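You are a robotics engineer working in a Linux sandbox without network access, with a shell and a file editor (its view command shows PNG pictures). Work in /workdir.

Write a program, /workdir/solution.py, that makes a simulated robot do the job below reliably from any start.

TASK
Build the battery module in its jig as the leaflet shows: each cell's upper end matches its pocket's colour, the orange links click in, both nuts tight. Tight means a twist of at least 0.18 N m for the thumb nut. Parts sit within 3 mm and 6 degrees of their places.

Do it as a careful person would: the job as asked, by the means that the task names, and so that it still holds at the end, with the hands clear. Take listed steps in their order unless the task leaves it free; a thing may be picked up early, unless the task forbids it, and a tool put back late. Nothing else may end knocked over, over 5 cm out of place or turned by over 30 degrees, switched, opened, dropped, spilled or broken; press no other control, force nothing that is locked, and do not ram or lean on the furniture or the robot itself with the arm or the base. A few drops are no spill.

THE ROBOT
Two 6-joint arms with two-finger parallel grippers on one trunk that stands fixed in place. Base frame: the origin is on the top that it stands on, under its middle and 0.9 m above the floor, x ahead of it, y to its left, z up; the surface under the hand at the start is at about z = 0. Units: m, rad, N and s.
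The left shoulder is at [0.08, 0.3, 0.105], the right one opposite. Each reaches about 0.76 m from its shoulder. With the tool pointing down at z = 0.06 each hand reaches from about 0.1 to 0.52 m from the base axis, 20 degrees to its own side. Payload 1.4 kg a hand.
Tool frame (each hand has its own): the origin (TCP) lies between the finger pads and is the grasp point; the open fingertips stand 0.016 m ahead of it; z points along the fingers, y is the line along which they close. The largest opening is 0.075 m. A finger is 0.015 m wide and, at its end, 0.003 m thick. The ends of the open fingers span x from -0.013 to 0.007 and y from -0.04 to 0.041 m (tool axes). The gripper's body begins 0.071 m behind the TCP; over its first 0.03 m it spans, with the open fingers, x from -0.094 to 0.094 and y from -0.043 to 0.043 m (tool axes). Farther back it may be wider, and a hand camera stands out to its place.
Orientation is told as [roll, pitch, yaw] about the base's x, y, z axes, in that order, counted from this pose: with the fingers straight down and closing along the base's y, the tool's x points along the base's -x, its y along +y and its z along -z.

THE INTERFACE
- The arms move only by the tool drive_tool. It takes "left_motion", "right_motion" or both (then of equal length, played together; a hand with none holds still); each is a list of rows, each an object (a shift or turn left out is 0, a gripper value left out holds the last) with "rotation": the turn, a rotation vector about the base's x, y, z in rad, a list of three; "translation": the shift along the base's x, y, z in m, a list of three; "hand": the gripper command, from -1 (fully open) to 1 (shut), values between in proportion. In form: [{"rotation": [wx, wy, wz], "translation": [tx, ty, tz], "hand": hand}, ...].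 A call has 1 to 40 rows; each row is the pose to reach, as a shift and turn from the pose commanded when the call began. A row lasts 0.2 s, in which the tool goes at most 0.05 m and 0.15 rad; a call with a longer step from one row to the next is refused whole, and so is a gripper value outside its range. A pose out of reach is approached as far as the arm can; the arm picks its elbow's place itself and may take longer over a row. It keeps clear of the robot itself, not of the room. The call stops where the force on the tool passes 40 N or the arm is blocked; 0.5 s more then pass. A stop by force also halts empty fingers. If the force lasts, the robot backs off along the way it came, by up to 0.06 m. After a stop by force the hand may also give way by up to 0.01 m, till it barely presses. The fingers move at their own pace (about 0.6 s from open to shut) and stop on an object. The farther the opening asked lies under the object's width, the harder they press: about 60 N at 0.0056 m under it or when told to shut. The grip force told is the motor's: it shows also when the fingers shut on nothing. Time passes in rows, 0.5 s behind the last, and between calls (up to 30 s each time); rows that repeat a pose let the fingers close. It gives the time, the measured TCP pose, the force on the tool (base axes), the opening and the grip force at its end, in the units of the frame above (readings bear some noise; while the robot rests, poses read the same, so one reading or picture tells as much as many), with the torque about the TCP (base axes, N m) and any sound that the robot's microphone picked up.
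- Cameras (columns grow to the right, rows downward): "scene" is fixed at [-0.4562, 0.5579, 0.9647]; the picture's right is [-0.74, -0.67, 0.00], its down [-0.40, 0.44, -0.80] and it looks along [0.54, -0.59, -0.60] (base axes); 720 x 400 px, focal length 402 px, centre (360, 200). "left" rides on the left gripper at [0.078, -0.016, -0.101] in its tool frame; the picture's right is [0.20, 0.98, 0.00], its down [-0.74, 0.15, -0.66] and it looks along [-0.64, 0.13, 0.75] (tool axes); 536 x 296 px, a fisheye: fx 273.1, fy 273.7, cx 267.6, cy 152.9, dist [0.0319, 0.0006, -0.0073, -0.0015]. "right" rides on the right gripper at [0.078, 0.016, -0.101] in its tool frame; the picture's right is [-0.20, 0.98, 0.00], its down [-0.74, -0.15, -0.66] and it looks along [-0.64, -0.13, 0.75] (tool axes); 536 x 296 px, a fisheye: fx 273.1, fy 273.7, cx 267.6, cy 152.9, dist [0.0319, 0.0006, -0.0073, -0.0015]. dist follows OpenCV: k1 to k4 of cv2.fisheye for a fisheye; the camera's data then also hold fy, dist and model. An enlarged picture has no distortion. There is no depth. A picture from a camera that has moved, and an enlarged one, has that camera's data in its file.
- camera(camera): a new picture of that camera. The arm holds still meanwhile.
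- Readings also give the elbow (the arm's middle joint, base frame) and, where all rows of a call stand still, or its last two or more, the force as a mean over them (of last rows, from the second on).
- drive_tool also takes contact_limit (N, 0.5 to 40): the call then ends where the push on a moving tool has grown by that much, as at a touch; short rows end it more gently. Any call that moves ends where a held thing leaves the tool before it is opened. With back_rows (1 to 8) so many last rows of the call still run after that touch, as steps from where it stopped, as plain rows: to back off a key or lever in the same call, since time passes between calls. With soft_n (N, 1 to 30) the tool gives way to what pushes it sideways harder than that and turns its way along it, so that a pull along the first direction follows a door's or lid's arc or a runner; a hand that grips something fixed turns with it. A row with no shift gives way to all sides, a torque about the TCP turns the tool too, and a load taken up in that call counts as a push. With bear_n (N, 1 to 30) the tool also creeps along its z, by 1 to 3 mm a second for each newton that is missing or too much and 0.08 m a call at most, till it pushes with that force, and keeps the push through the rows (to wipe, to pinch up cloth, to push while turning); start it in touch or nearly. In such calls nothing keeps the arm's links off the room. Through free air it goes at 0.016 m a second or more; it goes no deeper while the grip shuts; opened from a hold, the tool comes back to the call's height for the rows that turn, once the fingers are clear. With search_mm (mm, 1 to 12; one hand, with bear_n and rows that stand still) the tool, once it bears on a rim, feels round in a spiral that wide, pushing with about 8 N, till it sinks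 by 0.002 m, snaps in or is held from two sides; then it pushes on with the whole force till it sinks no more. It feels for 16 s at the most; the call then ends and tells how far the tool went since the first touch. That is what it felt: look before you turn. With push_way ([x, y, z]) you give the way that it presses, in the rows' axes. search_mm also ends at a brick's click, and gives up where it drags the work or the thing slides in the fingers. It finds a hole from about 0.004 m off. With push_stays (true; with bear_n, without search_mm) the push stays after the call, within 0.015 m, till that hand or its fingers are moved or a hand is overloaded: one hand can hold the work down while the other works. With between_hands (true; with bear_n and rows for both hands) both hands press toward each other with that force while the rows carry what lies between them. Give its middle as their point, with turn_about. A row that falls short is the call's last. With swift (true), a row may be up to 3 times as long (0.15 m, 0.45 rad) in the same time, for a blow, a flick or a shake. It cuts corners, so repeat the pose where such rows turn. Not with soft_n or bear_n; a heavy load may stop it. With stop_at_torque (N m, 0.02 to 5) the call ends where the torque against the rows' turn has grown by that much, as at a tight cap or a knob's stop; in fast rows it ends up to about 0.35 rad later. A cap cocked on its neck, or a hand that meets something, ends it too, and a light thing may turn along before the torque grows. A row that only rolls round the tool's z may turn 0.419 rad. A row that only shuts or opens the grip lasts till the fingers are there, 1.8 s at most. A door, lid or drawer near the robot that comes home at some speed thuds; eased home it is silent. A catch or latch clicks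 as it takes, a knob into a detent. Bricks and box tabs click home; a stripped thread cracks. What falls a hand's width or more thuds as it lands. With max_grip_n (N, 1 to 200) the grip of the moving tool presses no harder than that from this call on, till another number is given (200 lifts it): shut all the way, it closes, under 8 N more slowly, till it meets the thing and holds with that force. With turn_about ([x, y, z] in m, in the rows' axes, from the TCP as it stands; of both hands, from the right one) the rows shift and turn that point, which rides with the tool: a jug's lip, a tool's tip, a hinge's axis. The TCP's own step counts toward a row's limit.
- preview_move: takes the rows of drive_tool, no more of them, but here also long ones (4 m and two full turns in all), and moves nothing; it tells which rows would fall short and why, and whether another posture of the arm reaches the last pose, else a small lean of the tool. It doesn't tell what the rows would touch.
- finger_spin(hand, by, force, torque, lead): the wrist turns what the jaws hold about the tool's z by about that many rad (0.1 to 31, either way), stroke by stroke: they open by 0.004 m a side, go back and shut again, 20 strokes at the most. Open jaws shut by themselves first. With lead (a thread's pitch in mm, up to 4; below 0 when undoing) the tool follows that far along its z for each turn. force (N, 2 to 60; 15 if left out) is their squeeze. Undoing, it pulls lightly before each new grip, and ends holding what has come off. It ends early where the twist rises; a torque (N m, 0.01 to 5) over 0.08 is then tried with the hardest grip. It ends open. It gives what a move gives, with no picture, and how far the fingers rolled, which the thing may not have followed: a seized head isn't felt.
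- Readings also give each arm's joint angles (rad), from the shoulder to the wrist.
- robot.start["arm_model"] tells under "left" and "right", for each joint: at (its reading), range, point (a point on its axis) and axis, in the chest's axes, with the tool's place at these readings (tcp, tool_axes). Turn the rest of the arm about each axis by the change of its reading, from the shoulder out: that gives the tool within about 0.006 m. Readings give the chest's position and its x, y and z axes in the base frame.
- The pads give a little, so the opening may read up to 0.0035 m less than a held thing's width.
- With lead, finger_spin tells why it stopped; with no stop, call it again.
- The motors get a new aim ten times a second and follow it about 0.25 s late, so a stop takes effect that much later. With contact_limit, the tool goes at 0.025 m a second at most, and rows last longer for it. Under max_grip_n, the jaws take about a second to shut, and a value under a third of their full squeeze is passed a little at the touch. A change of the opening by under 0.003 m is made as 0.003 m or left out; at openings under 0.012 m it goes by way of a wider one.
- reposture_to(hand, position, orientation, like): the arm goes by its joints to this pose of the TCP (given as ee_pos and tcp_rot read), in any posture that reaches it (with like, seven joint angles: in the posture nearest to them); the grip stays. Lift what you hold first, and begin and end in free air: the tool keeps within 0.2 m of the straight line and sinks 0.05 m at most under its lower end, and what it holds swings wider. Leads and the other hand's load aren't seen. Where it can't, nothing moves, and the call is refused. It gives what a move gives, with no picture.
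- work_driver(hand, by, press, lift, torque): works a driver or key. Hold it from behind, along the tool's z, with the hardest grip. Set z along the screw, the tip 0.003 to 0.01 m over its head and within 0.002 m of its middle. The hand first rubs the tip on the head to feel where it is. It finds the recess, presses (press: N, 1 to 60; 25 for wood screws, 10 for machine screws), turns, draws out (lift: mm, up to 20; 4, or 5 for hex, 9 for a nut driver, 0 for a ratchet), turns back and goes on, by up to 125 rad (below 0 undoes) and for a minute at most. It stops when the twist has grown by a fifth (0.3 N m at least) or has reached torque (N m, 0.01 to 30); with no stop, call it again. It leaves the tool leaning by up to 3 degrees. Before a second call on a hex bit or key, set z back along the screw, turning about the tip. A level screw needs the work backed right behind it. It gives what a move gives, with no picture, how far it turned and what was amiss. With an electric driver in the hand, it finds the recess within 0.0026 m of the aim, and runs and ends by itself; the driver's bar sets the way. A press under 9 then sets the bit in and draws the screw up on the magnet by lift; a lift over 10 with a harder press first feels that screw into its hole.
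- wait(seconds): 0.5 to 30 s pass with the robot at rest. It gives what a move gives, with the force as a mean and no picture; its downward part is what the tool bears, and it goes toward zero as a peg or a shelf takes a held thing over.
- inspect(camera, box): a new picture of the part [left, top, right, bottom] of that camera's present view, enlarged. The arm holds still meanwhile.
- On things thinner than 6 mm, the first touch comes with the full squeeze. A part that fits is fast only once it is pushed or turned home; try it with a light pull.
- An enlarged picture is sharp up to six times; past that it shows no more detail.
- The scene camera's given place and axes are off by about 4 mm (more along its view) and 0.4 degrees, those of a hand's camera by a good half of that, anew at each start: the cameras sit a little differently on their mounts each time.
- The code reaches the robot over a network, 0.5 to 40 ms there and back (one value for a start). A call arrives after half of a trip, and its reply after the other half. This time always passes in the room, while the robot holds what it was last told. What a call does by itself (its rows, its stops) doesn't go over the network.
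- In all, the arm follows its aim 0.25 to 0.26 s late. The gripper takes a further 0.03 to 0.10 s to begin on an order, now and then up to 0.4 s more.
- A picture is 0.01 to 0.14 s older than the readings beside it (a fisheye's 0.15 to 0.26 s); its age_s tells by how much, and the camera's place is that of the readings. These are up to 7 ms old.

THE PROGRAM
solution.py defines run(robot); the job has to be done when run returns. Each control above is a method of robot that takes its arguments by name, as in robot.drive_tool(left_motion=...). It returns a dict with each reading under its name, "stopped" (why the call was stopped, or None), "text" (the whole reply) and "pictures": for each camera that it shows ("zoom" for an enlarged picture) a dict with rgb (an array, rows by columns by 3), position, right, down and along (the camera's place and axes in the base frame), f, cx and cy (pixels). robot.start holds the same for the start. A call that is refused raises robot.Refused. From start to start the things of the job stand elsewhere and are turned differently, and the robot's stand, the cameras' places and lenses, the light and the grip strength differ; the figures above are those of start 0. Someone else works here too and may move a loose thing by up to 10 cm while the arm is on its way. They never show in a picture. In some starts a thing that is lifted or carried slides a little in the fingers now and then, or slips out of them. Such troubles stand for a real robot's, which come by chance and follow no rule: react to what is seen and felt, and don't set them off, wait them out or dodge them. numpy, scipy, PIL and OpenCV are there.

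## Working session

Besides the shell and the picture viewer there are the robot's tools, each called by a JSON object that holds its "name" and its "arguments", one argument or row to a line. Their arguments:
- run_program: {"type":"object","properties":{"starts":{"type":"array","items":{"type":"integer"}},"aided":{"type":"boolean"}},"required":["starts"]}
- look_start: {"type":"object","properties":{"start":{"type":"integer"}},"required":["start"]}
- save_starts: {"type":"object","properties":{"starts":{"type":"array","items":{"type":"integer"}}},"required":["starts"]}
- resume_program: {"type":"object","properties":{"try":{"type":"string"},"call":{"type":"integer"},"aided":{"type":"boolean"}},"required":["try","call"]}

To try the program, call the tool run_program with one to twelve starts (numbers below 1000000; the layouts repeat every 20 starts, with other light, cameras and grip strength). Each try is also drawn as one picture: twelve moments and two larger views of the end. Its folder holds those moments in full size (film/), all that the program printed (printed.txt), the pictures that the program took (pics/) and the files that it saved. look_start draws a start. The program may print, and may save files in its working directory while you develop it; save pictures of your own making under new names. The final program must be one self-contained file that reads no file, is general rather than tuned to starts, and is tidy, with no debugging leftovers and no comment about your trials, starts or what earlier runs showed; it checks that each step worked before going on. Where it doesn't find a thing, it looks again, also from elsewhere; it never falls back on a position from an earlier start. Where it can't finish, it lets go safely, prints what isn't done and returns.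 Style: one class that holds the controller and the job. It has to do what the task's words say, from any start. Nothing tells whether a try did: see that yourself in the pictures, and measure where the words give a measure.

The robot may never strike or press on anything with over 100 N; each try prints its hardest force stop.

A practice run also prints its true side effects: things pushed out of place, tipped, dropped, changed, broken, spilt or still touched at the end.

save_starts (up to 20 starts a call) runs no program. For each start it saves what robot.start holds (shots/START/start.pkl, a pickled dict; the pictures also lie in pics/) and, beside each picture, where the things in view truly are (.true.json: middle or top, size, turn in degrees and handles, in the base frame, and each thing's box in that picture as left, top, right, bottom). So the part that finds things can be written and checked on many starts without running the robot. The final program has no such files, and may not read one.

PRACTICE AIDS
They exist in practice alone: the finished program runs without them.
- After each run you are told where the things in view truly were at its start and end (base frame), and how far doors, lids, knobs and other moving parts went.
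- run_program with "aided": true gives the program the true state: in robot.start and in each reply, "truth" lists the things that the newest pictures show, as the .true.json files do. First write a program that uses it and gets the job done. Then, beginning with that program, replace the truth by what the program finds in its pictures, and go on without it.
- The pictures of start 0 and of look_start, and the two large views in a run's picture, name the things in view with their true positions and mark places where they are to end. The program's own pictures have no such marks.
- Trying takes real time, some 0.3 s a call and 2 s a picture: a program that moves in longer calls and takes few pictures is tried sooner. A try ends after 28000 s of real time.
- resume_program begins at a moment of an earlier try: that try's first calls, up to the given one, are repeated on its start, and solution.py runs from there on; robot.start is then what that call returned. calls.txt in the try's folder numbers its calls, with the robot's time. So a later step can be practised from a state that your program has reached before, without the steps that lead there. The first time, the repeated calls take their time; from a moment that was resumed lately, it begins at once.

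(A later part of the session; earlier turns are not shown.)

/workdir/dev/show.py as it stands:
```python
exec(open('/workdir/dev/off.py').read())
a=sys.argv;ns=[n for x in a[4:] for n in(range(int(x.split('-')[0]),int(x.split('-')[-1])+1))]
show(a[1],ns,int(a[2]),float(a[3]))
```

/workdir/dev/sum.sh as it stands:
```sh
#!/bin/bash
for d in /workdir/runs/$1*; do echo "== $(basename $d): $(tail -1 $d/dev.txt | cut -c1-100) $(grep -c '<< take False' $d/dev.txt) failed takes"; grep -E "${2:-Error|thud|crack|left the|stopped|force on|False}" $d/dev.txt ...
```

{"name": "run_program", "arguments": {
  "starts": [114,115,116,117,118,119]
}}

```text
start 114: the program ran to its end; ended at 1549 s after 1055 calls; force stops 0; side effects: none; picture: runs/027_start114/film.png
truly, at the start (base frame, m): module cell middle [0.284, 0.401, 0.045], turned -90.0 degrees; module cell middle [0.284, 0.329, 0.045], turned -90.0 degrees; module cell middle [0.284, 0.365, 0.045], turned -90.0 degrees; module cell middle [0.284, 0.293, 0.045], turned -90.0 degrees; module cell middle [0.284, 0.257, 0.045], turned -90.0 degrees; module cell middle [0.328, 0.401, 0.045], turned -90.0 degrees; module cell middle [0.328, 0.329, 0.045], turned -90.0 degrees; module cell middle [0.328, 0.365, 0.045], turned -90.0 degrees; module cell middle [0.328, 0.293, 0.045], turned -90.0 degrees; module cell middle [0.328, 0.257, 0.045], turned -90.0 degrees; upper cell holder middle [0.356, 0.127, 0.018], turned -90.0 degrees; protection board middle [0.386, 0.329, 0.023], turned -90.0 degrees; module lid middle [0.382, -0.214, 0.026], turned -90.0 degrees; cell link middle [0.286, -0.132, 0.019], turned -90.0 degrees; cell link middle [0.286, -0.17, 0.019], turned -90.0 degrees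; cell link middle [0.286, -0.208, 0.019], turned -90.0 degrees
truly, at the end (base frame, m): module cell middle [0.272, 0.155, 0.05], turned -90.0 degrees; module cell middle [0.273, 0.072, 0.05], turned -4.0 degrees; module cell middle [0.272, 0.1, 0.05], turned -42.0 degrees; module cell middle [0.24, 0.156, 0.05], turned -90.0 degrees; module cell middle [0.24, 0.072, 0.05], turned -109.0 degrees; module cell middle [0.273, 0.183, 0.05], turned -90.0 degrees; module cell middle [0.24, 0.183, 0.05], turned -92.0 degrees; module cell middle [0.273, 0.127, 0.05], turned -89.0 degrees; module cell middle [0.24, 0.127, 0.05], turned -90.0 degrees; module cell middle [0.24, 0.099, 0.05], turned -74.0 degrees; upper cell holder middle [0.256, 0.128, 0.08], turned -90.0 degrees; protection board middle [0.255, 0.127, 0.097], turned -90.0 degrees; module lid middle [0.256, 0.128, 0.099], turned -91.0 degrees; thumb nut middle [0.256, 0.045, 0.119], turned -91.0 degrees; thumb nut middle [0.256, 0.209, 0.119], turned -85.0 degrees; wheel hub bearing middle [0.32, -0.47, 0.041], slid to 0.0 (shut 0.0, open 0.007)
truly, parts that move: wheel hub bearing slides from 0 (shut) to 7 (open) mm: 0 at the start, 0 to 0 on the way, 0 at the end
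The module is built and both nuts are tight.
cpu 36 pics 219

start 115: the program ran to its end; ended at 1003 s after 814 calls; force stops 0; side effects: none; picture: runs/027_start115/film.png
truly, at the start (base frame, m): module cell middle [0.284, 0.401, 0.045], turned -90.0 degrees; module cell middle [0.284, 0.329, 0.045], turned -90.0 degrees; module cell middle [0.284, 0.365, 0.045], turned -90.0 degrees; module cell middle [0.284, 0.293, 0.045], turned -90.0 degrees; module cell middle [0.284, 0.257, 0.045], turned -90.0 degrees; module cell middle [0.328, 0.401, 0.045], turned -90.0 degrees; module cell middle [0.328, 0.329, 0.045], turned -90.0 degrees; module cell middle [0.328, 0.365, 0.045], turned -90.0 degrees; module cell middle [0.328, 0.293, 0.045], turned -90.0 degrees; module cell middle [0.328, 0.257, 0.045], turned -90.0 degrees; upper cell holder middle [0.356, 0.127, 0.018], turned -90.0 degrees; protection board middle [0.386, 0.329, 0.023], turned -90.0 degrees; module lid middle [0.382, -0.214, 0.026], turned -90.0 degrees; cell link middle [0.286, -0.132, 0.019], turned -90.0 degrees; cell link middle [0.286, -0.17, 0.019], turned -90.0 degrees; cell link middle [0.286, -0.208, 0.019], turned -90.0 degrees
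truly, at the end (base frame, m): module cell middle [0.273, 0.156, 0.05], turned -90.0 degrees; module cell middle [0.273, 0.072, 0.05], turned -121.0 degrees; module cell middle [0.273, 0.1, 0.05], turned -43.0 degrees; module cell middle [0.24, 0.156, 0.05], turned -89.0 degrees; module cell middle [0.24, 0.071, 0.05], turned -29.0 degrees; module cell middle [0.273, 0.183, 0.05], turned -90.0 degrees; module cell middle [0.24, 0.184, 0.05], turned -90.0 degrees; module cell middle [0.273, 0.127, 0.05], turned -89.0 degrees; module cell middle [0.24, 0.128, 0.05], turned -90.0 degrees; module cell middle [0.24, 0.099, 0.05], turned 0.0 degrees; upper cell holder middle [0.257, 0.128, 0.08], turned -90.0 degrees; protection board middle [0.386, 0.329, 0.023], turned -90.0 degrees; module lid middle [0.382, -0.214, 0.026], turned -90.0 degrees; cell link middle [0.257, 0.072, 0.089], turned -89.0 degrees; cell link middle [0.257, 0.1, 0.089], turned -89.0 degrees; cell link middle [0.257, 0.128, 0.089], turned -90.0 degrees
Stopped, since the link does not stay in the fingers or in its place. Not done: links, board, lid, nuts.
cpu 41 pics 196

start 116: the program ran to its end; ended at 1594 s after 1074 calls; force stops 0; side effects: none; picture: runs/027_start116/film.png
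truly, at the start (base frame, m): module cell middle [0.284, 0.401, 0.045], turned -90.0 degrees; module cell middle [0.284, 0.329, 0.045], turned -90.0 degrees; module cell middle [0.284, 0.365, 0.045], turned -90.0 degrees; module cell middle [0.284, 0.293, 0.045], turned -90.0 degrees; module cell middle [0.284, 0.257, 0.045], turned -90.0 degrees; module cell middle [0.328, 0.401, 0.045], turned -90.0 degrees; module cell middle [0.328, 0.329, 0.045], turned -90.0 degrees; module cell middle [0.328, 0.365, 0.045], turned -90.0 degrees; module cell middle [0.328, 0.293, 0.045], turned -90.0 degrees; module cell middle [0.328, 0.257, 0.045], turned -90.0 degrees; upper cell holder middle [0.356, 0.127, 0.018], turned -90.0 degrees; protection board middle [0.386, 0.329, 0.023], turned -90.0 degrees; module lid middle [0.382, -0.214, 0.026], turned -90.0 degrees; cell link middle [0.286, -0.132, 0.019], turned -90.0 degrees; cell link middle [0.286, -0.17, 0.019], turned -90.0 degrees; cell link middle [0.286, -0.208, 0.019], turned -90.0 degrees
truly, at the end (base frame, m): module cell middle [0.272, 0.155, 0.05], turned -90.0 degrees; module cell middle [0.273, 0.071, 0.05], turned -118.0 degrees; module cell middle [0.273, 0.1, 0.05], turned -46.0 degrees; module cell middle [0.239, 0.155, 0.05], turned -90.0 degrees; module cell middle [0.24, 0.071, 0.05], turned -31.0 degrees; module cell middle [0.273, 0.183, 0.05], turned -90.0 degrees; module cell middle [0.239, 0.183, 0.05], turned -91.0 degrees; module cell middle [0.272, 0.127, 0.05], turned -90.0 degrees; module cell middle [0.239, 0.127, 0.05], turned -91.0 degrees; module cell middle [0.239, 0.099, 0.05], turned 1.0 degrees; upper cell holder middle [0.256, 0.128, 0.08], turned -90.0 degrees; protection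 board middle [0.256, 0.128, 0.097], turned -90.0 degrees; module lid middle [0.256, 0.127, 0.099], turned -90.0 degrees; thumb nut middle [0.256, 0.045, 0.119], turned -81.0 degrees; thumb nut middle [0.256, 0.209, 0.119], turned -81.0 degrees; wheel hub bearing middle [0.32, -0.47, 0.041], slid to 0.0 (shut 0.0, open 0.007)
truly, parts that move: wheel hub bearing slides from 0 (shut) to 7 (open) mm: 0 at the start, 0 to 0 on the way, 0 at the end
The module is built and both nuts are tight.
cpu 38 pics 219

start 117: the program ran to its end; ended at 291 s after 209 calls; force stops 0; side effects: none; picture: runs/027_start117/film.png
truly, at the start (base frame, m): module cell middle [0.284, 0.401, 0.045], turned -90.0 degrees; module cell middle [0.284, 0.329, 0.045], turned -90.0 degrees; module cell middle [0.284, 0.365, 0.045], turned -90.0 degrees; module cell middle [0.284, 0.293, 0.045], turned -90.0 degrees; module cell middle [0.284, 0.257, 0.045], turned -90.0 degrees; module cell middle [0.328, 0.401, 0.045], turned -90.0 degrees; module cell middle [0.328, 0.329, 0.045], turned -90.0 degrees; module cell middle [0.328, 0.365, 0.045], turned -90.0 degrees; module cell middle [0.328, 0.293, 0.045], turned -90.0 degrees; module cell middle [0.328, 0.257, 0.045], turned -90.0 degrees; upper cell holder middle [0.356, 0.127, 0.018], turned -90.0 degrees; protection board middle [0.386, 0.329, 0.023], turned -90.0 degrees; module lid middle [0.382, -0.214, 0.026], turned -90.0 degrees; cell link middle [0.286, -0.132, 0.019], turned -90.0 degrees; cell link middle [0.286, -0.17, 0.019], turned -90.0 degrees; cell link middle [0.286, -0.208, 0.019], turned -90.0 degrees
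truly, at the end (base frame, m): module cell middle [0.273, 0.099, 0.05], turned -44.0 degrees; module cell middle [0.284, 0.329, 0.045], turned -90.0 degrees; module cell middle [0.24, 0.184, 0.05], turned -90.0 degrees; module cell middle [0.284, 0.293, 0.045], turned -90.0 degrees; module cell middle [0.24, 0.071, 0.05], turned -29.0 degrees; module cell middle [0.328, 0.401, 0.045], turned -90.0 degrees; module cell middle [0.24, 0.128, 0.05], turned -89.0 degrees; module cell middle [0.328, 0.365, 0.045], turned -90.0 degrees; module cell middle [0.351, 0.294, 0.036], turned -96.0 degrees; module cell middle [0.328, 0.257, 0.045], turned -90.0 degrees; upper cell holder middle [0.356, 0.127, 0.018], turned -90.0 degrees; protection board middle [0.386, 0.329, 0.023], turned -90.0 degrees; module lid middle [0.382, -0.214, 0.026], turned -90.0 degrees; cell link middle [0.286, -0.132, 0.019], turned -90.0 degrees; cell link middle [0.286, -0.17, 0.019], turned -90.0 degrees; cell link middle [0.286, -0.208, 0.019], turned -90.0 degrees
Stopped, since no red cell could be taken. Not done: cells, holder, links, board, lid, nuts.
cpu 18 pics 71

start 118: the program ran to its end; ended at 1556 s after 1072 calls; force stops 0; side effects: none; picture: runs/027_start118/film.png
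truly, at the start (base frame, m): module cell middle [0.284, 0.401, 0.045], turned -90.0 degrees; module cell middle [0.284, 0.329, 0.045], turned -90.0 degrees; module cell middle [0.284, 0.365, 0.045], turned -90.0 degrees; module cell middle [0.284, 0.293, 0.045], turned -90.0 degrees; module cell middle [0.284, 0.257, 0.045], turned -90.0 degrees; module cell middle [0.328, 0.401, 0.045], turned -90.0 degrees; module cell middle [0.328, 0.329, 0.045], turned -90.0 degrees; module cell middle [0.328, 0.365, 0.045], turned -90.0 degrees; module cell middle [0.328, 0.293, 0.045], turned -90.0 degrees; module cell middle [0.328, 0.257, 0.045], turned -90.0 degrees; upper cell holder middle [0.356, 0.127, 0.018], turned -90.0 degrees; protection board middle [0.386, 0.329, 0.023], turned -90.0 degrees; module lid middle [0.382, -0.214, 0.026], turned -90.0 degrees; cell link middle [0.286, -0.132, 0.019], turned -90.0 degrees; cell link middle [0.286, -0.17, 0.019], turned -90.0 degrees; cell link middle [0.286, -0.208, 0.019], turned -90.0 degrees
truly, at the end (base frame, m): module cell middle [0.272, 0.155, 0.05], turned -91.0 degrees; module cell middle [0.273, 0.071, 0.05], turned -120.0 degrees; module cell middle [0.272, 0.1, 0.05], turned -45.0 degrees; module cell middle [0.24, 0.155, 0.05], turned -91.0 degrees; module cell middle [0.239, 0.072, 0.05], turned -33.0 degrees; module cell middle [0.273, 0.183, 0.05], turned -91.0 degrees; module cell middle [0.24, 0.184, 0.05], turned -90.0 degrees; module cell middle [0.273, 0.127, 0.05], turned -91.0 degrees; module cell middle [0.24, 0.128, 0.05], turned -89.0 degrees; module cell middle [0.239, 0.1, 0.05], turned -76.0 degrees; upper cell holder middle [0.256, 0.128, 0.08], turned -90.0 degrees; protection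 board middle [0.256, 0.127, 0.097], turned -90.0 degrees; module lid middle [0.256, 0.128, 0.099], turned -90.0 degrees; thumb nut middle [0.256, 0.045, 0.119], turned 177.0 degrees; thumb nut middle [0.256, 0.209, 0.119], turned 174.0 degrees; wheel hub bearing middle [0.32, -0.47, 0.041], slid to 0.0 (shut 0.0, open 0.007)
truly, parts that move: wheel hub bearing slides from 0 (shut) to 7 (open) mm: 0 at the start, 0 to 0 on the way, 0 at the end
The module is built and both nuts are tight.
cpu 37 pics 213

start 119: the program ran to its end; ended at 1558 s after 1049 calls; force stops 0; side effects: none; picture: runs/027_start119/film.png
truly, at the start (base frame, m): module cell middle [0.284, 0.401, 0.045], turned -90.0 degrees; module cell middle [0.284, 0.329, 0.045], turned -90.0 degrees; module cell middle [0.284, 0.365, 0.045], turned -90.0 degrees; module cell middle [0.284, 0.293, 0.045], turned -90.0 degrees; module cell middle [0.284, 0.257, 0.045], turned -90.0 degrees; module cell middle [0.328, 0.401, 0.045], turned -90.0 degrees; module cell middle [0.328, 0.329, 0.045], turned -90.0 degrees; module cell middle [0.328, 0.365, 0.045], turned -90.0 degrees; module cell middle [0.328, 0.293, 0.045], turned -90.0 degrees; module cell middle [0.328, 0.257, 0.045], turned -90.0 degrees; upper cell holder middle [0.356, 0.127, 0.018], turned -90.0 degrees; protection board middle [0.386, 0.329, 0.023], turned -90.0 degrees; module lid middle [0.382, -0.214, 0.026], turned -90.0 degrees; cell link middle [0.286, -0.132, 0.019], turned -90.0 degrees; cell link middle [0.286, -0.17, 0.019], turned -90.0 degrees; cell link middle [0.286, -0.208, 0.019], turned -90.0 degrees
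truly, at the end (base frame, m): module cell middle [0.272, 0.155, 0.05], turned -91.0 degrees; module cell middle [0.273, 0.072, 0.05], turned -120.0 degrees; module cell middle [0.271, 0.099, 0.05], turned -46.0 degrees; module cell middle [0.239, 0.156, 0.05], turned -91.0 degrees; module cell middle [0.239, 0.071, 0.05], turned -29.0 degrees; module cell middle [0.273, 0.184, 0.05], turned -91.0 degrees; module cell middle [0.24, 0.184, 0.05], turned -90.0 degrees; module cell middle [0.273, 0.128, 0.05], turned -91.0 degrees; module cell middle [0.239, 0.128, 0.05], turned -92.0 degrees; module cell middle [0.239, 0.1, 0.05], turned 0.0 degrees; upper cell holder middle [0.256, 0.128, 0.08], turned -90.0 degrees; protection board middle [0.256, 0.128, 0.097], turned -90.0 degrees; module lid middle [0.256, 0.128, 0.099], turned -90.0 degrees; thumb nut middle [0.256, 0.045, 0.119], turned -72.0 degrees; thumb nut middle [0.256, 0.209, 0.119], turned -74.0 degrees; wheel hub bearing middle [0.32, -0.47, 0.041], slid to 0.0 (shut 0.0, open 0.007)
truly, parts that move: wheel hub bearing slides from 0 (shut) to 7 (open) mm: 0 at the start, 0 to 0 on the way, 0 at the end
The module is built and both nuts are tight.
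cpu 41 pics 218
```

```bash
cd /workdir; dev/sum.sh 027 "Error|thud|crack|left the|stopped|force on|<< .* False" 220 16; cat dev/seg.sh
```

```text
== 027_start114: [1055 t1550 p219]     r 3 [ 249.2 -319.8  168.5] [-1.7 -1.3 45.2] slack [ 0.8 -0.2 -0.7] [ 0.  -0.   1 failed takes
[620 t796 p142] << take False
== 027_start115: [814 t1003 p196]     r 3 [ 250.5 -320.5  169. ] [-2.  -1.3 45.2] slack [-0.5  0.5 -1.2] [ 0.1  0.  - 5 failed takes
[486 t620 p120] << let_go False
[486 t620 p120] << insert_link False
[559 t713 p136] << let_go False
[559 t713 p136] << insert_link False
[563 t716 p138] << take False
[627 t795 p152] << insert_link False
[631 t798 p154] << take False
[673 t845 p163] << insert_link False
[677 t848 p165] << take False
[720 t895 p174] << insert_link False
[724 t898 p176] << take False
[767 t947 p185] << insert_link False
[771 t950 p187] << take False
[811 t996 p196] << insert_link False
 raise RuntimeError(f"the {kind.name} does not stay in the fingers or in its place")
RuntimeError: the link does not stay in the fingers or in its place
== 027_start116: [1074 t1594 p219]     r 3 [ 249.7 -321.1  168.9] [ 0.  -0.  45.1] slack [ 0.3  1.2 -0.9] [ 0.   0.   0 failed takes
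[561 t720 p130] << let_go False
[561 t720 p130] << insert_link False
== 027_start117: [209 t291 p71]     r 3 [ 251.8 -319.5  167.9] [-3.1 -2.1 45.1] slack [-1.7 -0.3 -0.2] [ 0.2 -0.  -0. 0 failed takes
[81 t110 p29] l 5 [316.7 297.1 169.8] [-0.4 0.1 -90.1] F [0.5, -0.2, -0.1] w 0.4 0.1 stopped in row 5 (left hand): the held thing left the tool; the commanded pose is now the measured one ['stopped in row 5 (left hand): 
[83 t114 p29] << insert_cell False
 raise RuntimeError(f"no {kind.name} could be taken")
RuntimeError: no red cell could be taken
== 027_start118: [1072 t1556 p213]     r 3 [ 249.6 -318.7  167. ] [-0.2  0.1 45. ] slack [ 0.4 -1.4  1. ] [ 0.2  0.   0 failed takes
== 027_start119: [1049 t1558 p218]     r 3 [ 249.3 -319.6  168.3] [-1.6 -1.  45.1] slack [ 0.7 -0.4 -0.5] [ 0.1 -0.1  0 failed takes
#!/bin/bash
# seg.sh RUN firstcall lastcall [width]
awk -v a=$2 -v b=$3 '/^\[[0-9]+ t/{n=substr($1,2)+0; if(n>=a&&n<=b)print}' /workdir/runs/$1/dev.txt | awk '{g=($4=="fit"&&$5=="gauge"); if(!(g&&p))print; p=g}' | sed -E 's/slack \[[^]]*\] \[[^]]*\] //; s/ +/ /g; s/\[ /[/g; s/ \]/]/g; s/^\[([0-9]+) t[0-9]+ (p[0-9]+)\]/\1 \2/' | cut -c1-${4:-150}
```

```bash
cd /workdir; dev/seg.sh 027_start115 470 627 170 | grep -v -E "^[0-9]+ p[0-9]+ r " | cut -c1-170 | head -150
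```

```text
470 p116 l 2 [238.3 -77.6 50.8] [0.3 -0.2 -150.2] F [0.3, 0.2, 0.6] w 65.8 0.0 
471 p117 fit track 79 0.99 d [-0.3 1.3 2.4] [-0. -0. 0.]
472 p117 l 3 [236.8 -75.3 36.9] [-0. -0. -150.3] F [1.0, -0.6, 0.6] w 65.8 0.1 
473 p117 l 2 [237.3 -77. 37.] [0.2 -0. -150.3] F [1.2, -5.4, 1.3] w 65.8 0.1 
474 p117 l 2 [238.1 -75.6 35.7] [-0.4 0.1 -149.9] F [-0.9, 1.0, -0.6] w 65.8 0.1 
475 p118 fit track 79 0.99 d [-0.3 0.3 0.1] [-0. -0. -0.]
476 p118 l 2 [238.7 -75.5 34.8] [-0.3 0.1 -150.] F [0.0, -1.7, 0.8] w 51.3 26.3 {'max_grip_n': 30} 
477 p118 l 6 [237. -74.7 60.2] [-0.6 0. -150.] F [0.2, 0.0, -1.1] w 51.3 26.8 
477 p118 << take True
477 p118 >> insert_link
478 p118 l 4 [236.4 -74.1 116.8] [-0.6 0. -150.1] F [-0.4, 0.2, -0.2] w 51.3 26.8 
479 p118 l 11 [251.4 127.8 134.6] [-0.5 0.2 -89.9] F [0.4, -1.6, -0.4] w 51.3 26.8 
480 p118 l 4 [251.6 128.8 110.] [-0.5 0.2 -89.6] F [0.4, -1.0, -0.1] w 51.3 26.4 
481 p118 l 2 [253. 130.5 108.6] [-0.5 0.2 -89.6] F [0.8, -0.7, 0.6] w 51.3 26.6 
482 p119 fit gauge 54 0.93 d [0.1 0.4 0.1] [0.1 -0.4 0.1]
482 p119 fit refine_base 123 1.0 d [0.2 0.6 -0.1] [-0. 0. -0.1]
483 p119 l 5 [252.3 130.1 102.9] [-0.6 0. -89.8] F [0.6, 0.0, 1.2] w 51.3 26.8 
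483 p119 LOWER True ('link', np.float64(-0.3))
483 p119 >> let_go
484 p119 l 2 [252.4 130.2 101.] [-0.5 0. -89.8] F [0.6, -1.6, 1.2] w 58.7 54.8 
485 p119 l 6 [251.2 130. 127.5] [-0.8 0.2 -89.9] F [0.9, -0.2, -1.6] w 58.7 54.7 
486 p120 fit track 21 0.26 d [4.2 -1.3 0.1] [0. 0. 0.6]
486 p120 << let_go False
486 p120 << insert_link False
486 p120 >> take left link
487 p120 l 3 [251.2 129.3 145.1] [-0.8 0.1 -89.9] F [0.3, 1.2, -1.8] w 58.7 55.1 
488 p120 l 4 [251.6 129.3 168.7] [0. -0.2 -89.9] F [0.6, -0.6, 0.2] w 74.5 0.2 
489 p121 noticed 
490 p122 fit track 57 0.71 d [-0.2 -0.9 0.2] [0. -0. 0.]
491 p122 l 6 [251.9 129.6 121.5] [-0.1 0. -89.7] F [0.9, -1.1, 1.0] w 65.5 0.1 
492 p123 fit track 68 0.85 d [-0.1 -0.6 -1.] [-0. -0. -0.]
493 p123 l 4 [251.7 129.7 105.9] [-0. -0.1 -89.7] F [-0.5, 0.2, 0.4] w 65.5 0.0 
494 p123 l 2 [252.6 128.5 104.] [-0. -0.1 -89.7] F [-0.5, -0.4, 0.4] w 65.5 0.0 
495 p124 fit track 76 0.95 d [-0.2 -0.3 -0.2] [0. -0. -0.1]
496 p124 l 2 [253.1 128. 103.7] [-0. -0.1 -89.8] F [1.2, -0.4, 0.7] w 51.3 27.8 {'max_grip_n': 30} 
497 p124 l 5 [252.8 129.1 131.6] [-0.3 0.1 -89.8] F [-0.4, -0.6, -1.8] w 51.3 26.9 
497 p124 << take True
497 p124 >> insert_link
498 p124 l 3 [252. 130. 137.8] [-0.4 0.2 -89.8] F [-0.9, -0.3, -1.0] w 51.3 26.9 
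499 p124 l 3 [252.5 130.3 137.8] [-0.4 0.2 -89.8] F [0.1, -0.5, -0.3] w 51.3 27.6 
500 p124 l 4 [252.3 128.9 112.4] [0. 0.3 -89.9] F [0.7, 0.3, 0.9] w 51.3 27.4 
501 p124 l 2 [253.2 130.1 110.3] [0. 0.3 -89.5] F [0.5, 0.7, -0.7] w 51.3 27.0 
502 p125 fit gauge 52 0.9 d [0.1 0.4 0.3] [0.2 -0.1 0.1]
502 p125 fit refine_base 123 1.0 d [-0.1 0.3 0.] [0.1 0. 0.]
503 p125 l 5 [252.1 128.7 103.8] [0. 0.1 -89.7] F [0.0, 0.1, 1.7] w 51.3 27.1 
503 p125 LOWER True ('link', np.float64(-0.6))
503 p125 >> let_go
504 p125 l 2 [252.1 128.8 103.7] [-0.1 0.1 -89.7] F [-0.2, -0.5, 0.5] w 59.1 0.1 
505 p125 l 6 [251.7 130. 131.6] [-0.3 0.4 -89.8] F [0.5, -0.8, -0.7] w 59.1 0.1 
506 p126 fit track 68 0.85 d [-0.2 -0.4 -0.5] [0. -0. -0.2]
506 p126 << let_go True
506 p126 >> press_link link
507 p126 l 16 [252.5 128.8 137.1] [0.1 0.1 -0.] F [0.5, -1.3, 0.5] w 0.0 29.4 
508 p126 l 4 [252.5 129.5 117.8] [0. 0.1 0.1] F [0.4, -1.4, 0.7] w 0.0 29.0 
509 p126 l 4 [251.2 129.6 113.3] [0.1 0.2 0.1] F [1.5, -0.1, 1.5] w 0.0 29.6 
510 p126 l 6 [251.6 128.5 111.4] [-0.9 -0.7 0.1] F [3.4, -1.5, 11.9] w 0.0 29.2 {'bear_n': 12} 
511 p126 l 6 [251.6 128. 109.8] [-1.8 -1.5 0.1] F [2.3, 0.4, 18.3] w 0.0 29.1 {'bear_n': 20} ['heard: snap']
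512 p126 l 6 [251.7 128.8 119.6] [-0.4 0.1 -0.] F [-2.1, 0.5, -0.8] w 0.0 29.1 
513 p126 l 5 [252.7 129.9 147.3] [0. 0.1 0.1] F [-1.9, 1.7, -0.5] w 0.0 29.6 
513 p126 << press_link True
513 p126 << insert_link True
513 p126 >> relay link
514 p126 l 3 [253.3 129.5 155.6] [0. 0.1 0.1] F [-1.0, 0.1, -1.7] w 0.0 29.6 
515 p126 l 10 [251.3 320.8 167.8] [0.4 -0. -44.6] F [1.1, -1.0, 0.4] w 0.0 29.4 
515 p126 >> take right link
517 p127 noticed lin(283,-282,-0) lin(283,-245,-1) lid(379,-212,-4) thu(221,-184,-0)
519 p128 fit track 75 0.94 d [1.3 3.8 -2.7] [-0. 0. -0.2]
523 p129 fit track 74 0.93 d [-0.4 2.5 -0.1] [-0.1 0. 0.2]
526 p129 << take True
526 p129 >> set_down right
529 p130 fit gauge 58 1.0 d [-0.8 -0.7 -0.3] [-0.8 1.4 -0.2]
529 p130 noticed thu(220,-180,-0) thu(220,-132,-1)
532 p131 fit gauge 58 1.0 d [-0.2 -0.1 0.4] [-0.2 -0.2 -0.2]
534 p131 << set_down 
536 p131 << relay 
536 p131 >> take left link
537 p131 l 18 [239.7 -68.7 158.7] [4. -0.4 -150.3] F [-0.8, 1.7, -0.8] w 74.7 0.0 
538 p132 noticed lin(241,-78,1) thu(219,-189,0) thu(219,-140,1)
539 p132 l 10 [241.5 -79.1 52.] [0.2 -0.1 -150.3] F [-1.2, 0.3, 1.0] w 65.8 0.1 
540 p132 l 2 [240.5 -78.4 49.1] [0. 0. -150.4] F [0.1, -0.9, 0.6] w 65.8 0.2 
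541 p133 fit track 80 1.0 d [-1. 1.3 2.3] [-0. -0. -0.]
542 p133 l 3 [240.3 -77. 38.2] [0. 0. -150.4] F [0.2, 0.5, 1.4] w 65.8 0.1 
543 p133 l 2 [240.1 -78.2 36.5] [0.2 -0.1 -150.4] F [0.8, 1.2, 1.2] w 65.8 0.0 
544 p134 fit track 80 1.0 d [-0.1 -0.1 0.1] [-0. -0. 0.1]
545 p134 l 2 [238.9 -77. 34.6] [-0. 0.1 -150.5] F [-0.2, 1.1, 0.4] w 65.8 0.0 
546 p134 l 2 [240.2 -77.3 36.7] [-0.2 -0. -149.9] F [2.2, -6.6, 0.7] w 65.8 0.0 
547 p134 l 2 [238.5 -77.2 34.2] [-0.4 -0.1 -150.3] F [0.5, 0.0, -0.1] w 65.8 0.1 
548 p134 l 2 [238.5 -77.2 33.5] [-0.2 0.1 -150.2] F [0.7, -0.1, -0.9] w 51.3 26.7 {'max_grip_n': 30} 
549 p134 l 6 [238.4 -76.8 59.2] [-0.8 0.2 -150.2] F [0.3, -0.3, -1.0] w 51.3 26.8 
549 p134 << take True
549 p134 >> insert_link
550 p134 l 4 [239.2 -77.5 115.2] [-0.5 0.1 -150.2] F [-0.2, 2.1, -0.9] w 51.3 27.3 
551 p134 l 12 [252.5 155.3 153.8] [-0.6 0.1 -89.9] F [2.9, -3.2, 1.8] w 51.3 26.4 
552 p134 l 6 [252.8 157.2 106.7] [-0.5 -0. -89.6] F [-0.1, -1.0, 0.6] w 51.3 26.8 
553 p134 l 2 [253. 157.7 106.9] [-0.3 0.3 -89.6] F [-0.6, 0.6, -0.6] w 51.3 26.4 
554 p135 fit gauge 55 0.96 d [0.1 -0.6 0.7] [-0.2 -0.4 0.1]
554 p135 fit refine_base 93 1.0 d [-0.5 0.4 -0.1] [0.1 -0. -0.1]
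555 p135 l 2 [252.9 157.9 107.6] [-0.4 0.4 -90.] F [-0.4, 0.2, 0.1] w 51.3 26.6 
556 p135 l 6 [252.9 157.5 101.7] [-0.7 0.1 -89.9] F [-0.5, 0.0, 2.9] w 51.3 26.6 
556 p135 LOWER True ('link', np.float64(0.3))
556 p135 >> let_go
557 p135 l 2 [252.8 158.1 100.3] [-0.7 0.1 -90.] F [-0.4, 0.3, 0.6] w 58.7 54.9 
558 p135 l 6 [252.6 158.5 128.] [-1.1 0.4 -90.1] F [0.0, -0.7, -2.4] w 58.7 54.8 
559 p136 fit track 23 0.29 d [-3.1 -1.4 -0.2] [0. 0. 1.5]
559 p136 << let_go False
559 p136 << insert_link False
559 p136 >> take left link
560 p136 l 3 [252.8 159.1 153.8] [-1.2 0.5 -90.1] F [-1.0, 0.7, -2.2] w 58.7 54.3 
561 p136 l 4 [252.9 158.5 168.2] [-0.2 0.1 -89.8] F [-1.6, 0.7, 0.8] w 74.5 0.1 
562 p137 noticed 
563 p138 fit track 21 0.26 d [-4.6 1.3 -0.2] [-0. -0. -0.4]
563 p138 << take False
563 p138 >> relay link
564 p138 l 9 [250.5 319.3 168.4] [0.1 -0.1 -45.1] F [1.8, -0.1, 2.1] w 74.5 0.0 
564 p138 >> take right link
566 p139 noticed lin(282,-282,-1)
568 p140 fit track 78 0.97 d [2.1 3.2 -2.6] [-0.1 0. -0.4]
570 p141 fit track 75 0.94 d [0.2 1.7 -0.2] [-0.1 0. 0.]
574 p141 << take True
574 p141 >> set_down right
577 p142 fit gauge 58 1.0 d [-0.5 -0.4 -0.1] [-0.6 1.5 -0.3]
577 p142 noticed thu(220,-180,-0) thu(220,-131,-1)
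580 p143 fit gauge 58 1.0 d [-0.3 -0.1 0.5] [0.1 -0. -0.1]
582 p143 << set_down 
584 p143 << relay 
584 p143 >> take left link
585 p143 l 18 [240. -67.4 156.3] [3.8 -0.3 -150.1] F [-0.4, 1.2, -0.6] w 74.5 0.1 
586 p144 noticed lin(238,-77,1) thu(219,-189,0) thu(219,-140,0)
587 p144 l 10 [239. -78.6 52.1] [0.4 0. -150.5] F [1.2, -1.8, 1.5] w 65.5 0.0 
588 p144 l 2 [238.1 -75.7 48.4] [-0.2 -0.1 -150.4] F [0.1, -2.4, 0.9] w 65.5 0.0 
589 p144 l 2 [238. -76.4 49.7] [-0.1 -0.1 -150.4] F [0.0, 1.7, -1.2] w 65.5 0.1 
590 p145 fit track 79 0.99 d [-1.6 0.8 2.4] [-0. -0. -0.1]
591 p145 l 3 [237.4 -76.3 39.4] [-0.1 -0. -150.4] F [0.6, -0.2, -0.8] w 65.5 0.0 
592 p145 l 2 [236.1 -75.4 35.4] [-0.2 -0.1 -150.5] F [-0.7, -0.1, 0.0] w 65.5 0.1 
593 p146 fit track 79 0.99 d [-0.2 -0.2 0.4] [-0. -0. -0.2]
594 p146 l 2 [235.8 -75.5 33.7] [-0. 0.1 -150.8] F [0.4, -1.0, 0.5] w 65.5 0.1 
595 p146 l 2 [236.4 -76. 36.4] [0. 0. -150.8] F [-0.2, 0.9, -0.1] w 65.5 0.1 
596 p146 l 2 [236.6 -76.9 36.9] [0.3 0.1 -150.5] F [0.3, 0.0, 0.2] w 51.3 27.0 {'max_grip_n': 30} 
597 p146 l 6 [236.5 -77.3 65.9] [-0.2 0.1 -150.6] F [0.6, 1.3, -0.3] w 51.3 27.1 
597 p146 << take True
597 p146 >> insert_link
598 p146 l 4 [236.6 -78.1 115.9] [-0.1 0.1 -150.7] F [0.1, 2.6, -2.2] w 51.3 26.8 
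599 p146 l 12 [251.9 157.5 160.2] [0. 0.2 -89.9] F [1.2, -1.4, 0.3] w 51.3 26.9 
600 p146 l 6 [251.5 159.2 119.7] [0.5 -0.3 -89.6] F [0.8, -3.0, 8.3] w 51.3 27.3 
601 p146 l 2 [251.3 159. 119.1] [0.8 -0.5 -89.6] F [-0.2, -1.9, 13.1] w 51.3 27.5 
602 p146 l 2 [251.6 159.2 118.6] [0.7 -0.4 -89.6] F [-1.9, -0.5, 17.7] w 51.3 27.3 
603 p146 l 2 [251.5 159. 117.7] [0.7 -0.3 -89.6] F [-2.5, -0.9, 21.1] w 51.3 26.7 
604 p147 fit gauge 47 0.81 d [-0. 0.5 0.1] [0.8 -0. 0.4]
604 p147 fit refine_base 91 0.9 d [0.1 0.1 -2.1] [0. -0. -0.1]
605 p147 l 3 [251.4 159.5 119.2] [0.8 -0.8 -89.9] F [-0.8, -2.5, 8.4] w 51.3 26.9 
```

```bash
cd /workdir; python3 dev/show.py 027_start115 3 0.8 118 119 120 134 135 136; grep -n -E "w 5[0-9]\.[0-9] [3-9][0-9]\." runs/027*/dev.txt | grep -v "max_grip" | awk -F: '{print $1}' | uniq -c
```

```text
     10 runs/027_start114/dev.txt
      8 runs/027_start115/dev.txt
      4 runs/027_start116/dev.txt
```

View /tmp/m.png

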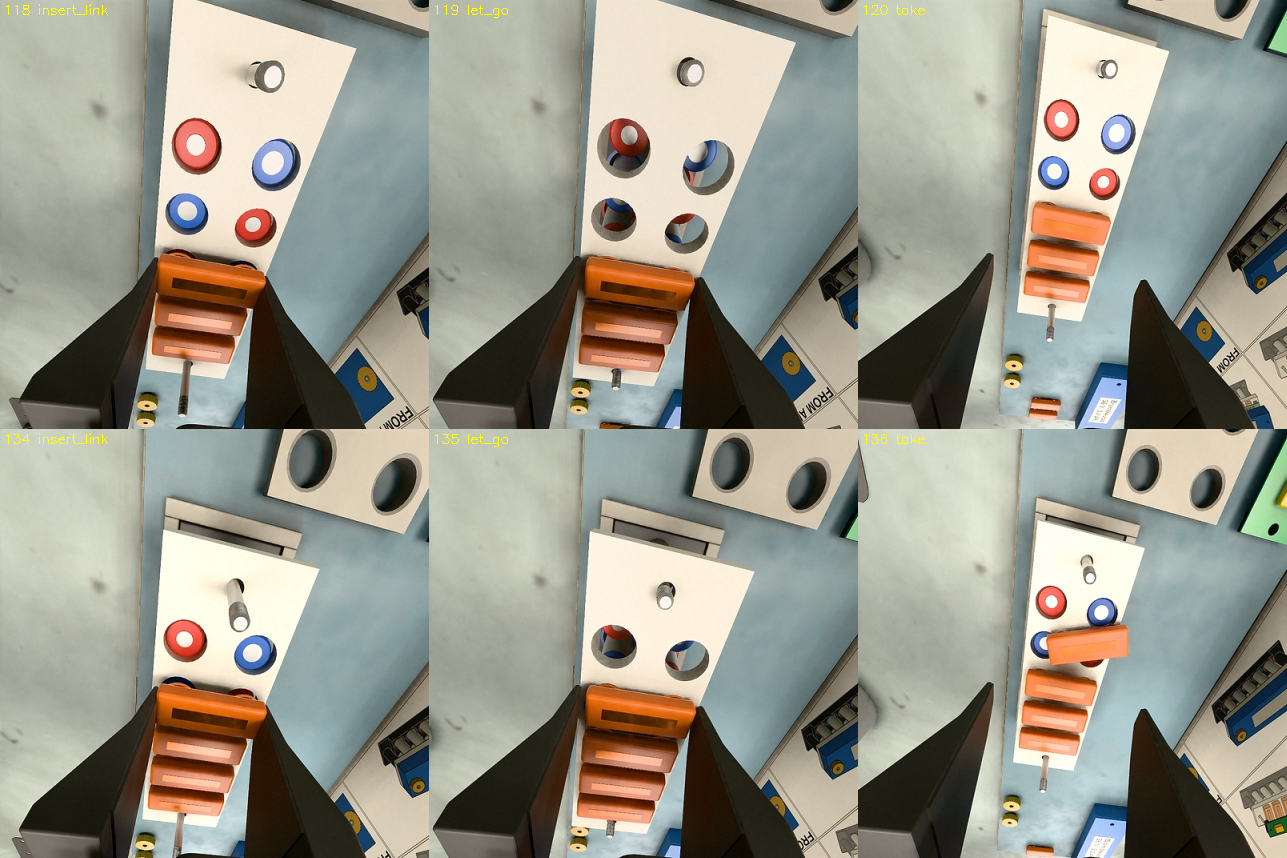

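```bash
cd /workdir; grep -E "w 5[0-9]\.[0-9] [3-9][0-9]\." runs/027_start11[46]/dev.txt | grep -v "max_grip" | sed -E 's/slack \[[^]]*\] \[[^]]*\] //; s/ +/ /g' | cut -c1-150; dev/seg.sh 027_start117 66 100 330; python3 dev/show.py 027_start117 3 0.8 28 29 30 $(ls runs/027_start117/v | wc -l | awk '{print $1-18,$1-17,$1-16}')
```

```text
runs/027_start114/dev.txt:[329 t399 p84] l 5 [353.8 129.9 55.4] [ -0.3 0.6 -89.7] F [0.9, -0.3, -1.0] w 59.3 30.1 
runs/027_start114/dev.txt:[331 t403 p84] l 8 [257.6 129.7 158. ] [ -0.4 0.1 -89.9] F [1.4, -0.3, 0.1] w 59.3 30.0 
runs/027_start114/dev.txt:[332 t404 p84] l 3 [256.8 129.8 154.1] [ -0.5 0.2 -90. ] F [1.2, -0.6, -0.2] w 59.3 30.0 
runs/027_start114/dev.txt:[334 t406 p85] l 3 [256.3 129. 144.1] [ -0.5 0.3 -89.9] F [1.4, 0.5, -0.6] w 59.3 30.1 
runs/027_start114/dev.txt:[335 t406 p85] l 2 [255. 129.3 146.1] [ -0. -0. -90.] F [0.1, 0.9, -1.9] w 59.3 30.1 
runs/027_start114/dev.txt:[337 t409 p86] l 8 [255.9 128.7 135.4] [ 0.1 -0.1 -89.8] F [0.1, -0.5, -0.4] w 59.3 30.1 
runs/027_start114/dev.txt:[667 t853 p155] r 6 [ 377.1 -209.7 53. ] [ 1.3 0.5 90.1] F [-0.1, -0.7, -0.8] w 59.3 30.2 
runs/027_start114/dev.txt:[668 t854 p155] r 3 [ 375.9 -210.3 64.5] [ 1.8 0.6 90.1] F [-0.2, 0.4, -0.9] w 59.3 30.0 
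runs/027_start114/dev.txt:[669 t857 p155] r 11 [320.6 -41.2 160.1] [ 1.3 -6.5 30. ] F [-2.3, -3.2, -3.0] w 59.3 30.1 
runs/027_start114/dev.txt:[671 t859 p156] r 6 [319.9 -39.4 45.9] [-0.7 -0.6 29.6] F [-1.5, -0.4, -0.8] w 59.3 30.3 
runs/027_start116/dev.txt:[507 t645 p119] l 2 [250. 129.5 101.8] [ -0.9 0.1 -89.9] F [0.1, 0.7, -1.1] w 58.6 52.8 
runs/027_start116/dev.txt:[559 t718 p129] l 2 [250.2 155. 101.1] [ -0. -0.3 -90.1] F [1.0, -1.6, 2.4] w 58.6 52.5 
runs/027_start116/dev.txt:[560 t720 p129] l 5 [249.7 154.7 125.4] [ -0.3 0.1 -90.1] F [0.2, 0.1, -3.2] w 58.6 52.8 
runs/027_start116/dev.txt:[562 t721 p130] l 4 [248.7 154.6 151.7] [ -0.4 0.1 -90.1] F [0.2, 0.6, -1.6] w 58.6 52.5 
66 p25 l 2 [231.2 71.8 76.5] [0.2 -0.8 -58.9] F [-0.1, -0.2, 1.0] w 25.1 0.1 
67 p25 l 6 [231. 72.1 104.3] [0.2 -0.5 -59.] F [-0.2, 0.1, -0.9] w 25.1 0.0 
68 p26 fit track 48 1.0 d [0.3 -0.1 -0.6] [0. 0. -0.]
68 p26 << let_go True
68 p26 << insert_cell True
68 p26 >> take left red cell
69 p26 l 4 [230.7 73. 156.4] [0.2 -0.5 -59.] F [-1.4, 1.7, -1.2] w 25.1 0.1 
70 p26 l 13 [317.9 298.5 168.3] [-0.1 0.3 -89.8] F [-0.5, -1.7, 0.5] w 74.9 0.1 
71 p27 noticed red(317,336,-0) red(272,371,0) red(317,300,-0) blu(318,264,-0) blu(316,372,1) blu(273,299,0) blu(273,335,0) pro(375,337,0)
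72 p27 l 7 [317.9 299.8 101.4] [0. -0. -90.] F [4.6, -1.4, 1.6] w 31.9 0.1 
73 p28 fit track 48 1.0 d [-0.6 -0.9 -0.8] [-0. -0. -0.]
74 p28 l 4 [317. 299.6 73.1] [0.3 -0. -90.] F [-0.4, -1.2, 1.3] w 31.9 0.1 
75 p29 fit track 48 1.0 d [0.4 -1.3 -0.9] [0. -0. -0.]
76 p29 l 2 [316.9 298.4 69.9] [-0.5 0. -90.] F [-0.7, 1.5, 0.0] w 31.9 0.1 
77 p29 l 2 [316.7 297.1 69.6] [-0.1 -0. -90.3] F [-4.9, 0.6, -2.8] w 31.9 0.0 
78 p29 l 2 [317.9 296.9 71.7] [0.2 -0. -90.3] F [-0.2, 0.3, -0.5] w 31.9 0.0 
79 p29 l 2 [317.2 297.2 71.4] [0.1 -0. -90.2] F [-0.1, 0.9, -0.6] w 17.1 26.6 {'max_grip_n': 30} 
80 p29 l 6 [316.4 297.5 98.4] [-0.4 0. -90.1] F [0.1, 1.1, -0.9] w 17.1 25.6 
80 p29 << take True
80 p29 >> insert_cell
81 p29 l 5 [316.7 297.1 169.8] [-0.4 0.1 -90.1] F [0.5, -0.2, -0.1] w 0.4 0.1 stopped in row 5 (left hand): the held thing left the tool; the commanded pose is now the measured one ['stopped in row 5 (left hand): the held thing left the tool; the commanded pose is now the measured one']
82 p29 l 10 [229.5 128.5 178.5] [0.3 -0.3 -89.3] F [0.2, -0.4, 0.1] w 0.4 0.0 
83 p29 l 4 [229.9 127.4 156.5] [-0. 0.2 -88.9] F [1.2, 0.3, 0.8] w 0.4 0.1 
83 p29 << insert_cell False
83 p29 >> take left red cell
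84 p29 l 12 [316.8 334.8 167.1] [-0.3 0.3 -89.8] F [-0.7, -0.3, -2.0] w 74.9 0.1 
85 p30 noticed red(317,336,-0) red(272,371,0) red(271,407,0) blu(273,300,-0) blu(315,408,1) blu(318,265,-1) blu(273,336,0) blu(316,372,-0)
86 p30 l 7 [316.7 336.4 100.1] [-0.1 0.1 -89.8] F [-4.3, -0.8, -1.7] w 31.9 0.0 
87 p31 fit track 48 1.0 d [-0.5 -0.6 -0.6] [0. 0. 0.]
88 p31 l 4 [317.7 335.1 73.3] [0.2 0.1 -90.] F [-0.2, -0.2, -0.3] w 31.9 0.0 
89 p31 l 2 [315.3 335.6 71.1] [-0.1 0.1 -89.9] F [0.7, -0.1, 1.0] w 31.9 0.0 
90 p32 fit track 48 1.0 d [-0.2 -1.8 -0.7] [0. 0. 0.]
91 p32 l 2 [315.3 335.2 71.1] [-0.2 0.1 -89.8] F [0.6, -0.3, -0.3] w 31.9 0.1 
92 p32 l 2 [315.7 333.4 70.6] [-0. -0.2 -89.8] F [1.8, -0.2, 0.5] w 31.9 0.1 
93 p32 l 2 [315.2 333.4 70.7] [-0.1 -0.2 -89.9] F [-1.5, 0.0, -1.0] w 17.1 27.0 {'max_grip_n': 30} 
94 p32 l 6 [314.5 333.2 98.] [-0.6 0. -89.8] F [-0.4, 1.3, -1.2] w 17.1 26.7 
94 p32 << take True
94 p32 >> insert_cell
95 p32 l 4 [313.3 333. 150.2] [-0.8 0.1 -89.7] F [-1.3, 0.6, -1.2] w 17.1 26.2 
96 p32 l 12 [230. 128.6 176.8] [-0.2 -0. -88.7] F [1.0, -0.8, 1.4] w 17.1 26.9 
97 p32 l 4 [230.2 127.1 154.8] [-0.4 0.2 -88.8] F [1.3, -0.8, 0.4] w 17.1 26.2 
98 p33 fit gauge 59 0.94 d [0. 1.7 -0.6] [1.3 0.2 -0.]
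98 p33 fit refine_base 257 0.98 d [1.2 0.7 0.4] [0.1 0. -0.3]
99 p33 l 2 [230.8 129.2 154.9] [0.3 -1.5 -89.4] F [-0.2, -0.7, 0.6] w 17.1 26.4 
100 p33 l 6 [230.8 128.1 99.5] [0.4 -1.7 -89.4] F [-0.7, -0.4, 0.3] w 17.1 26.2 
```

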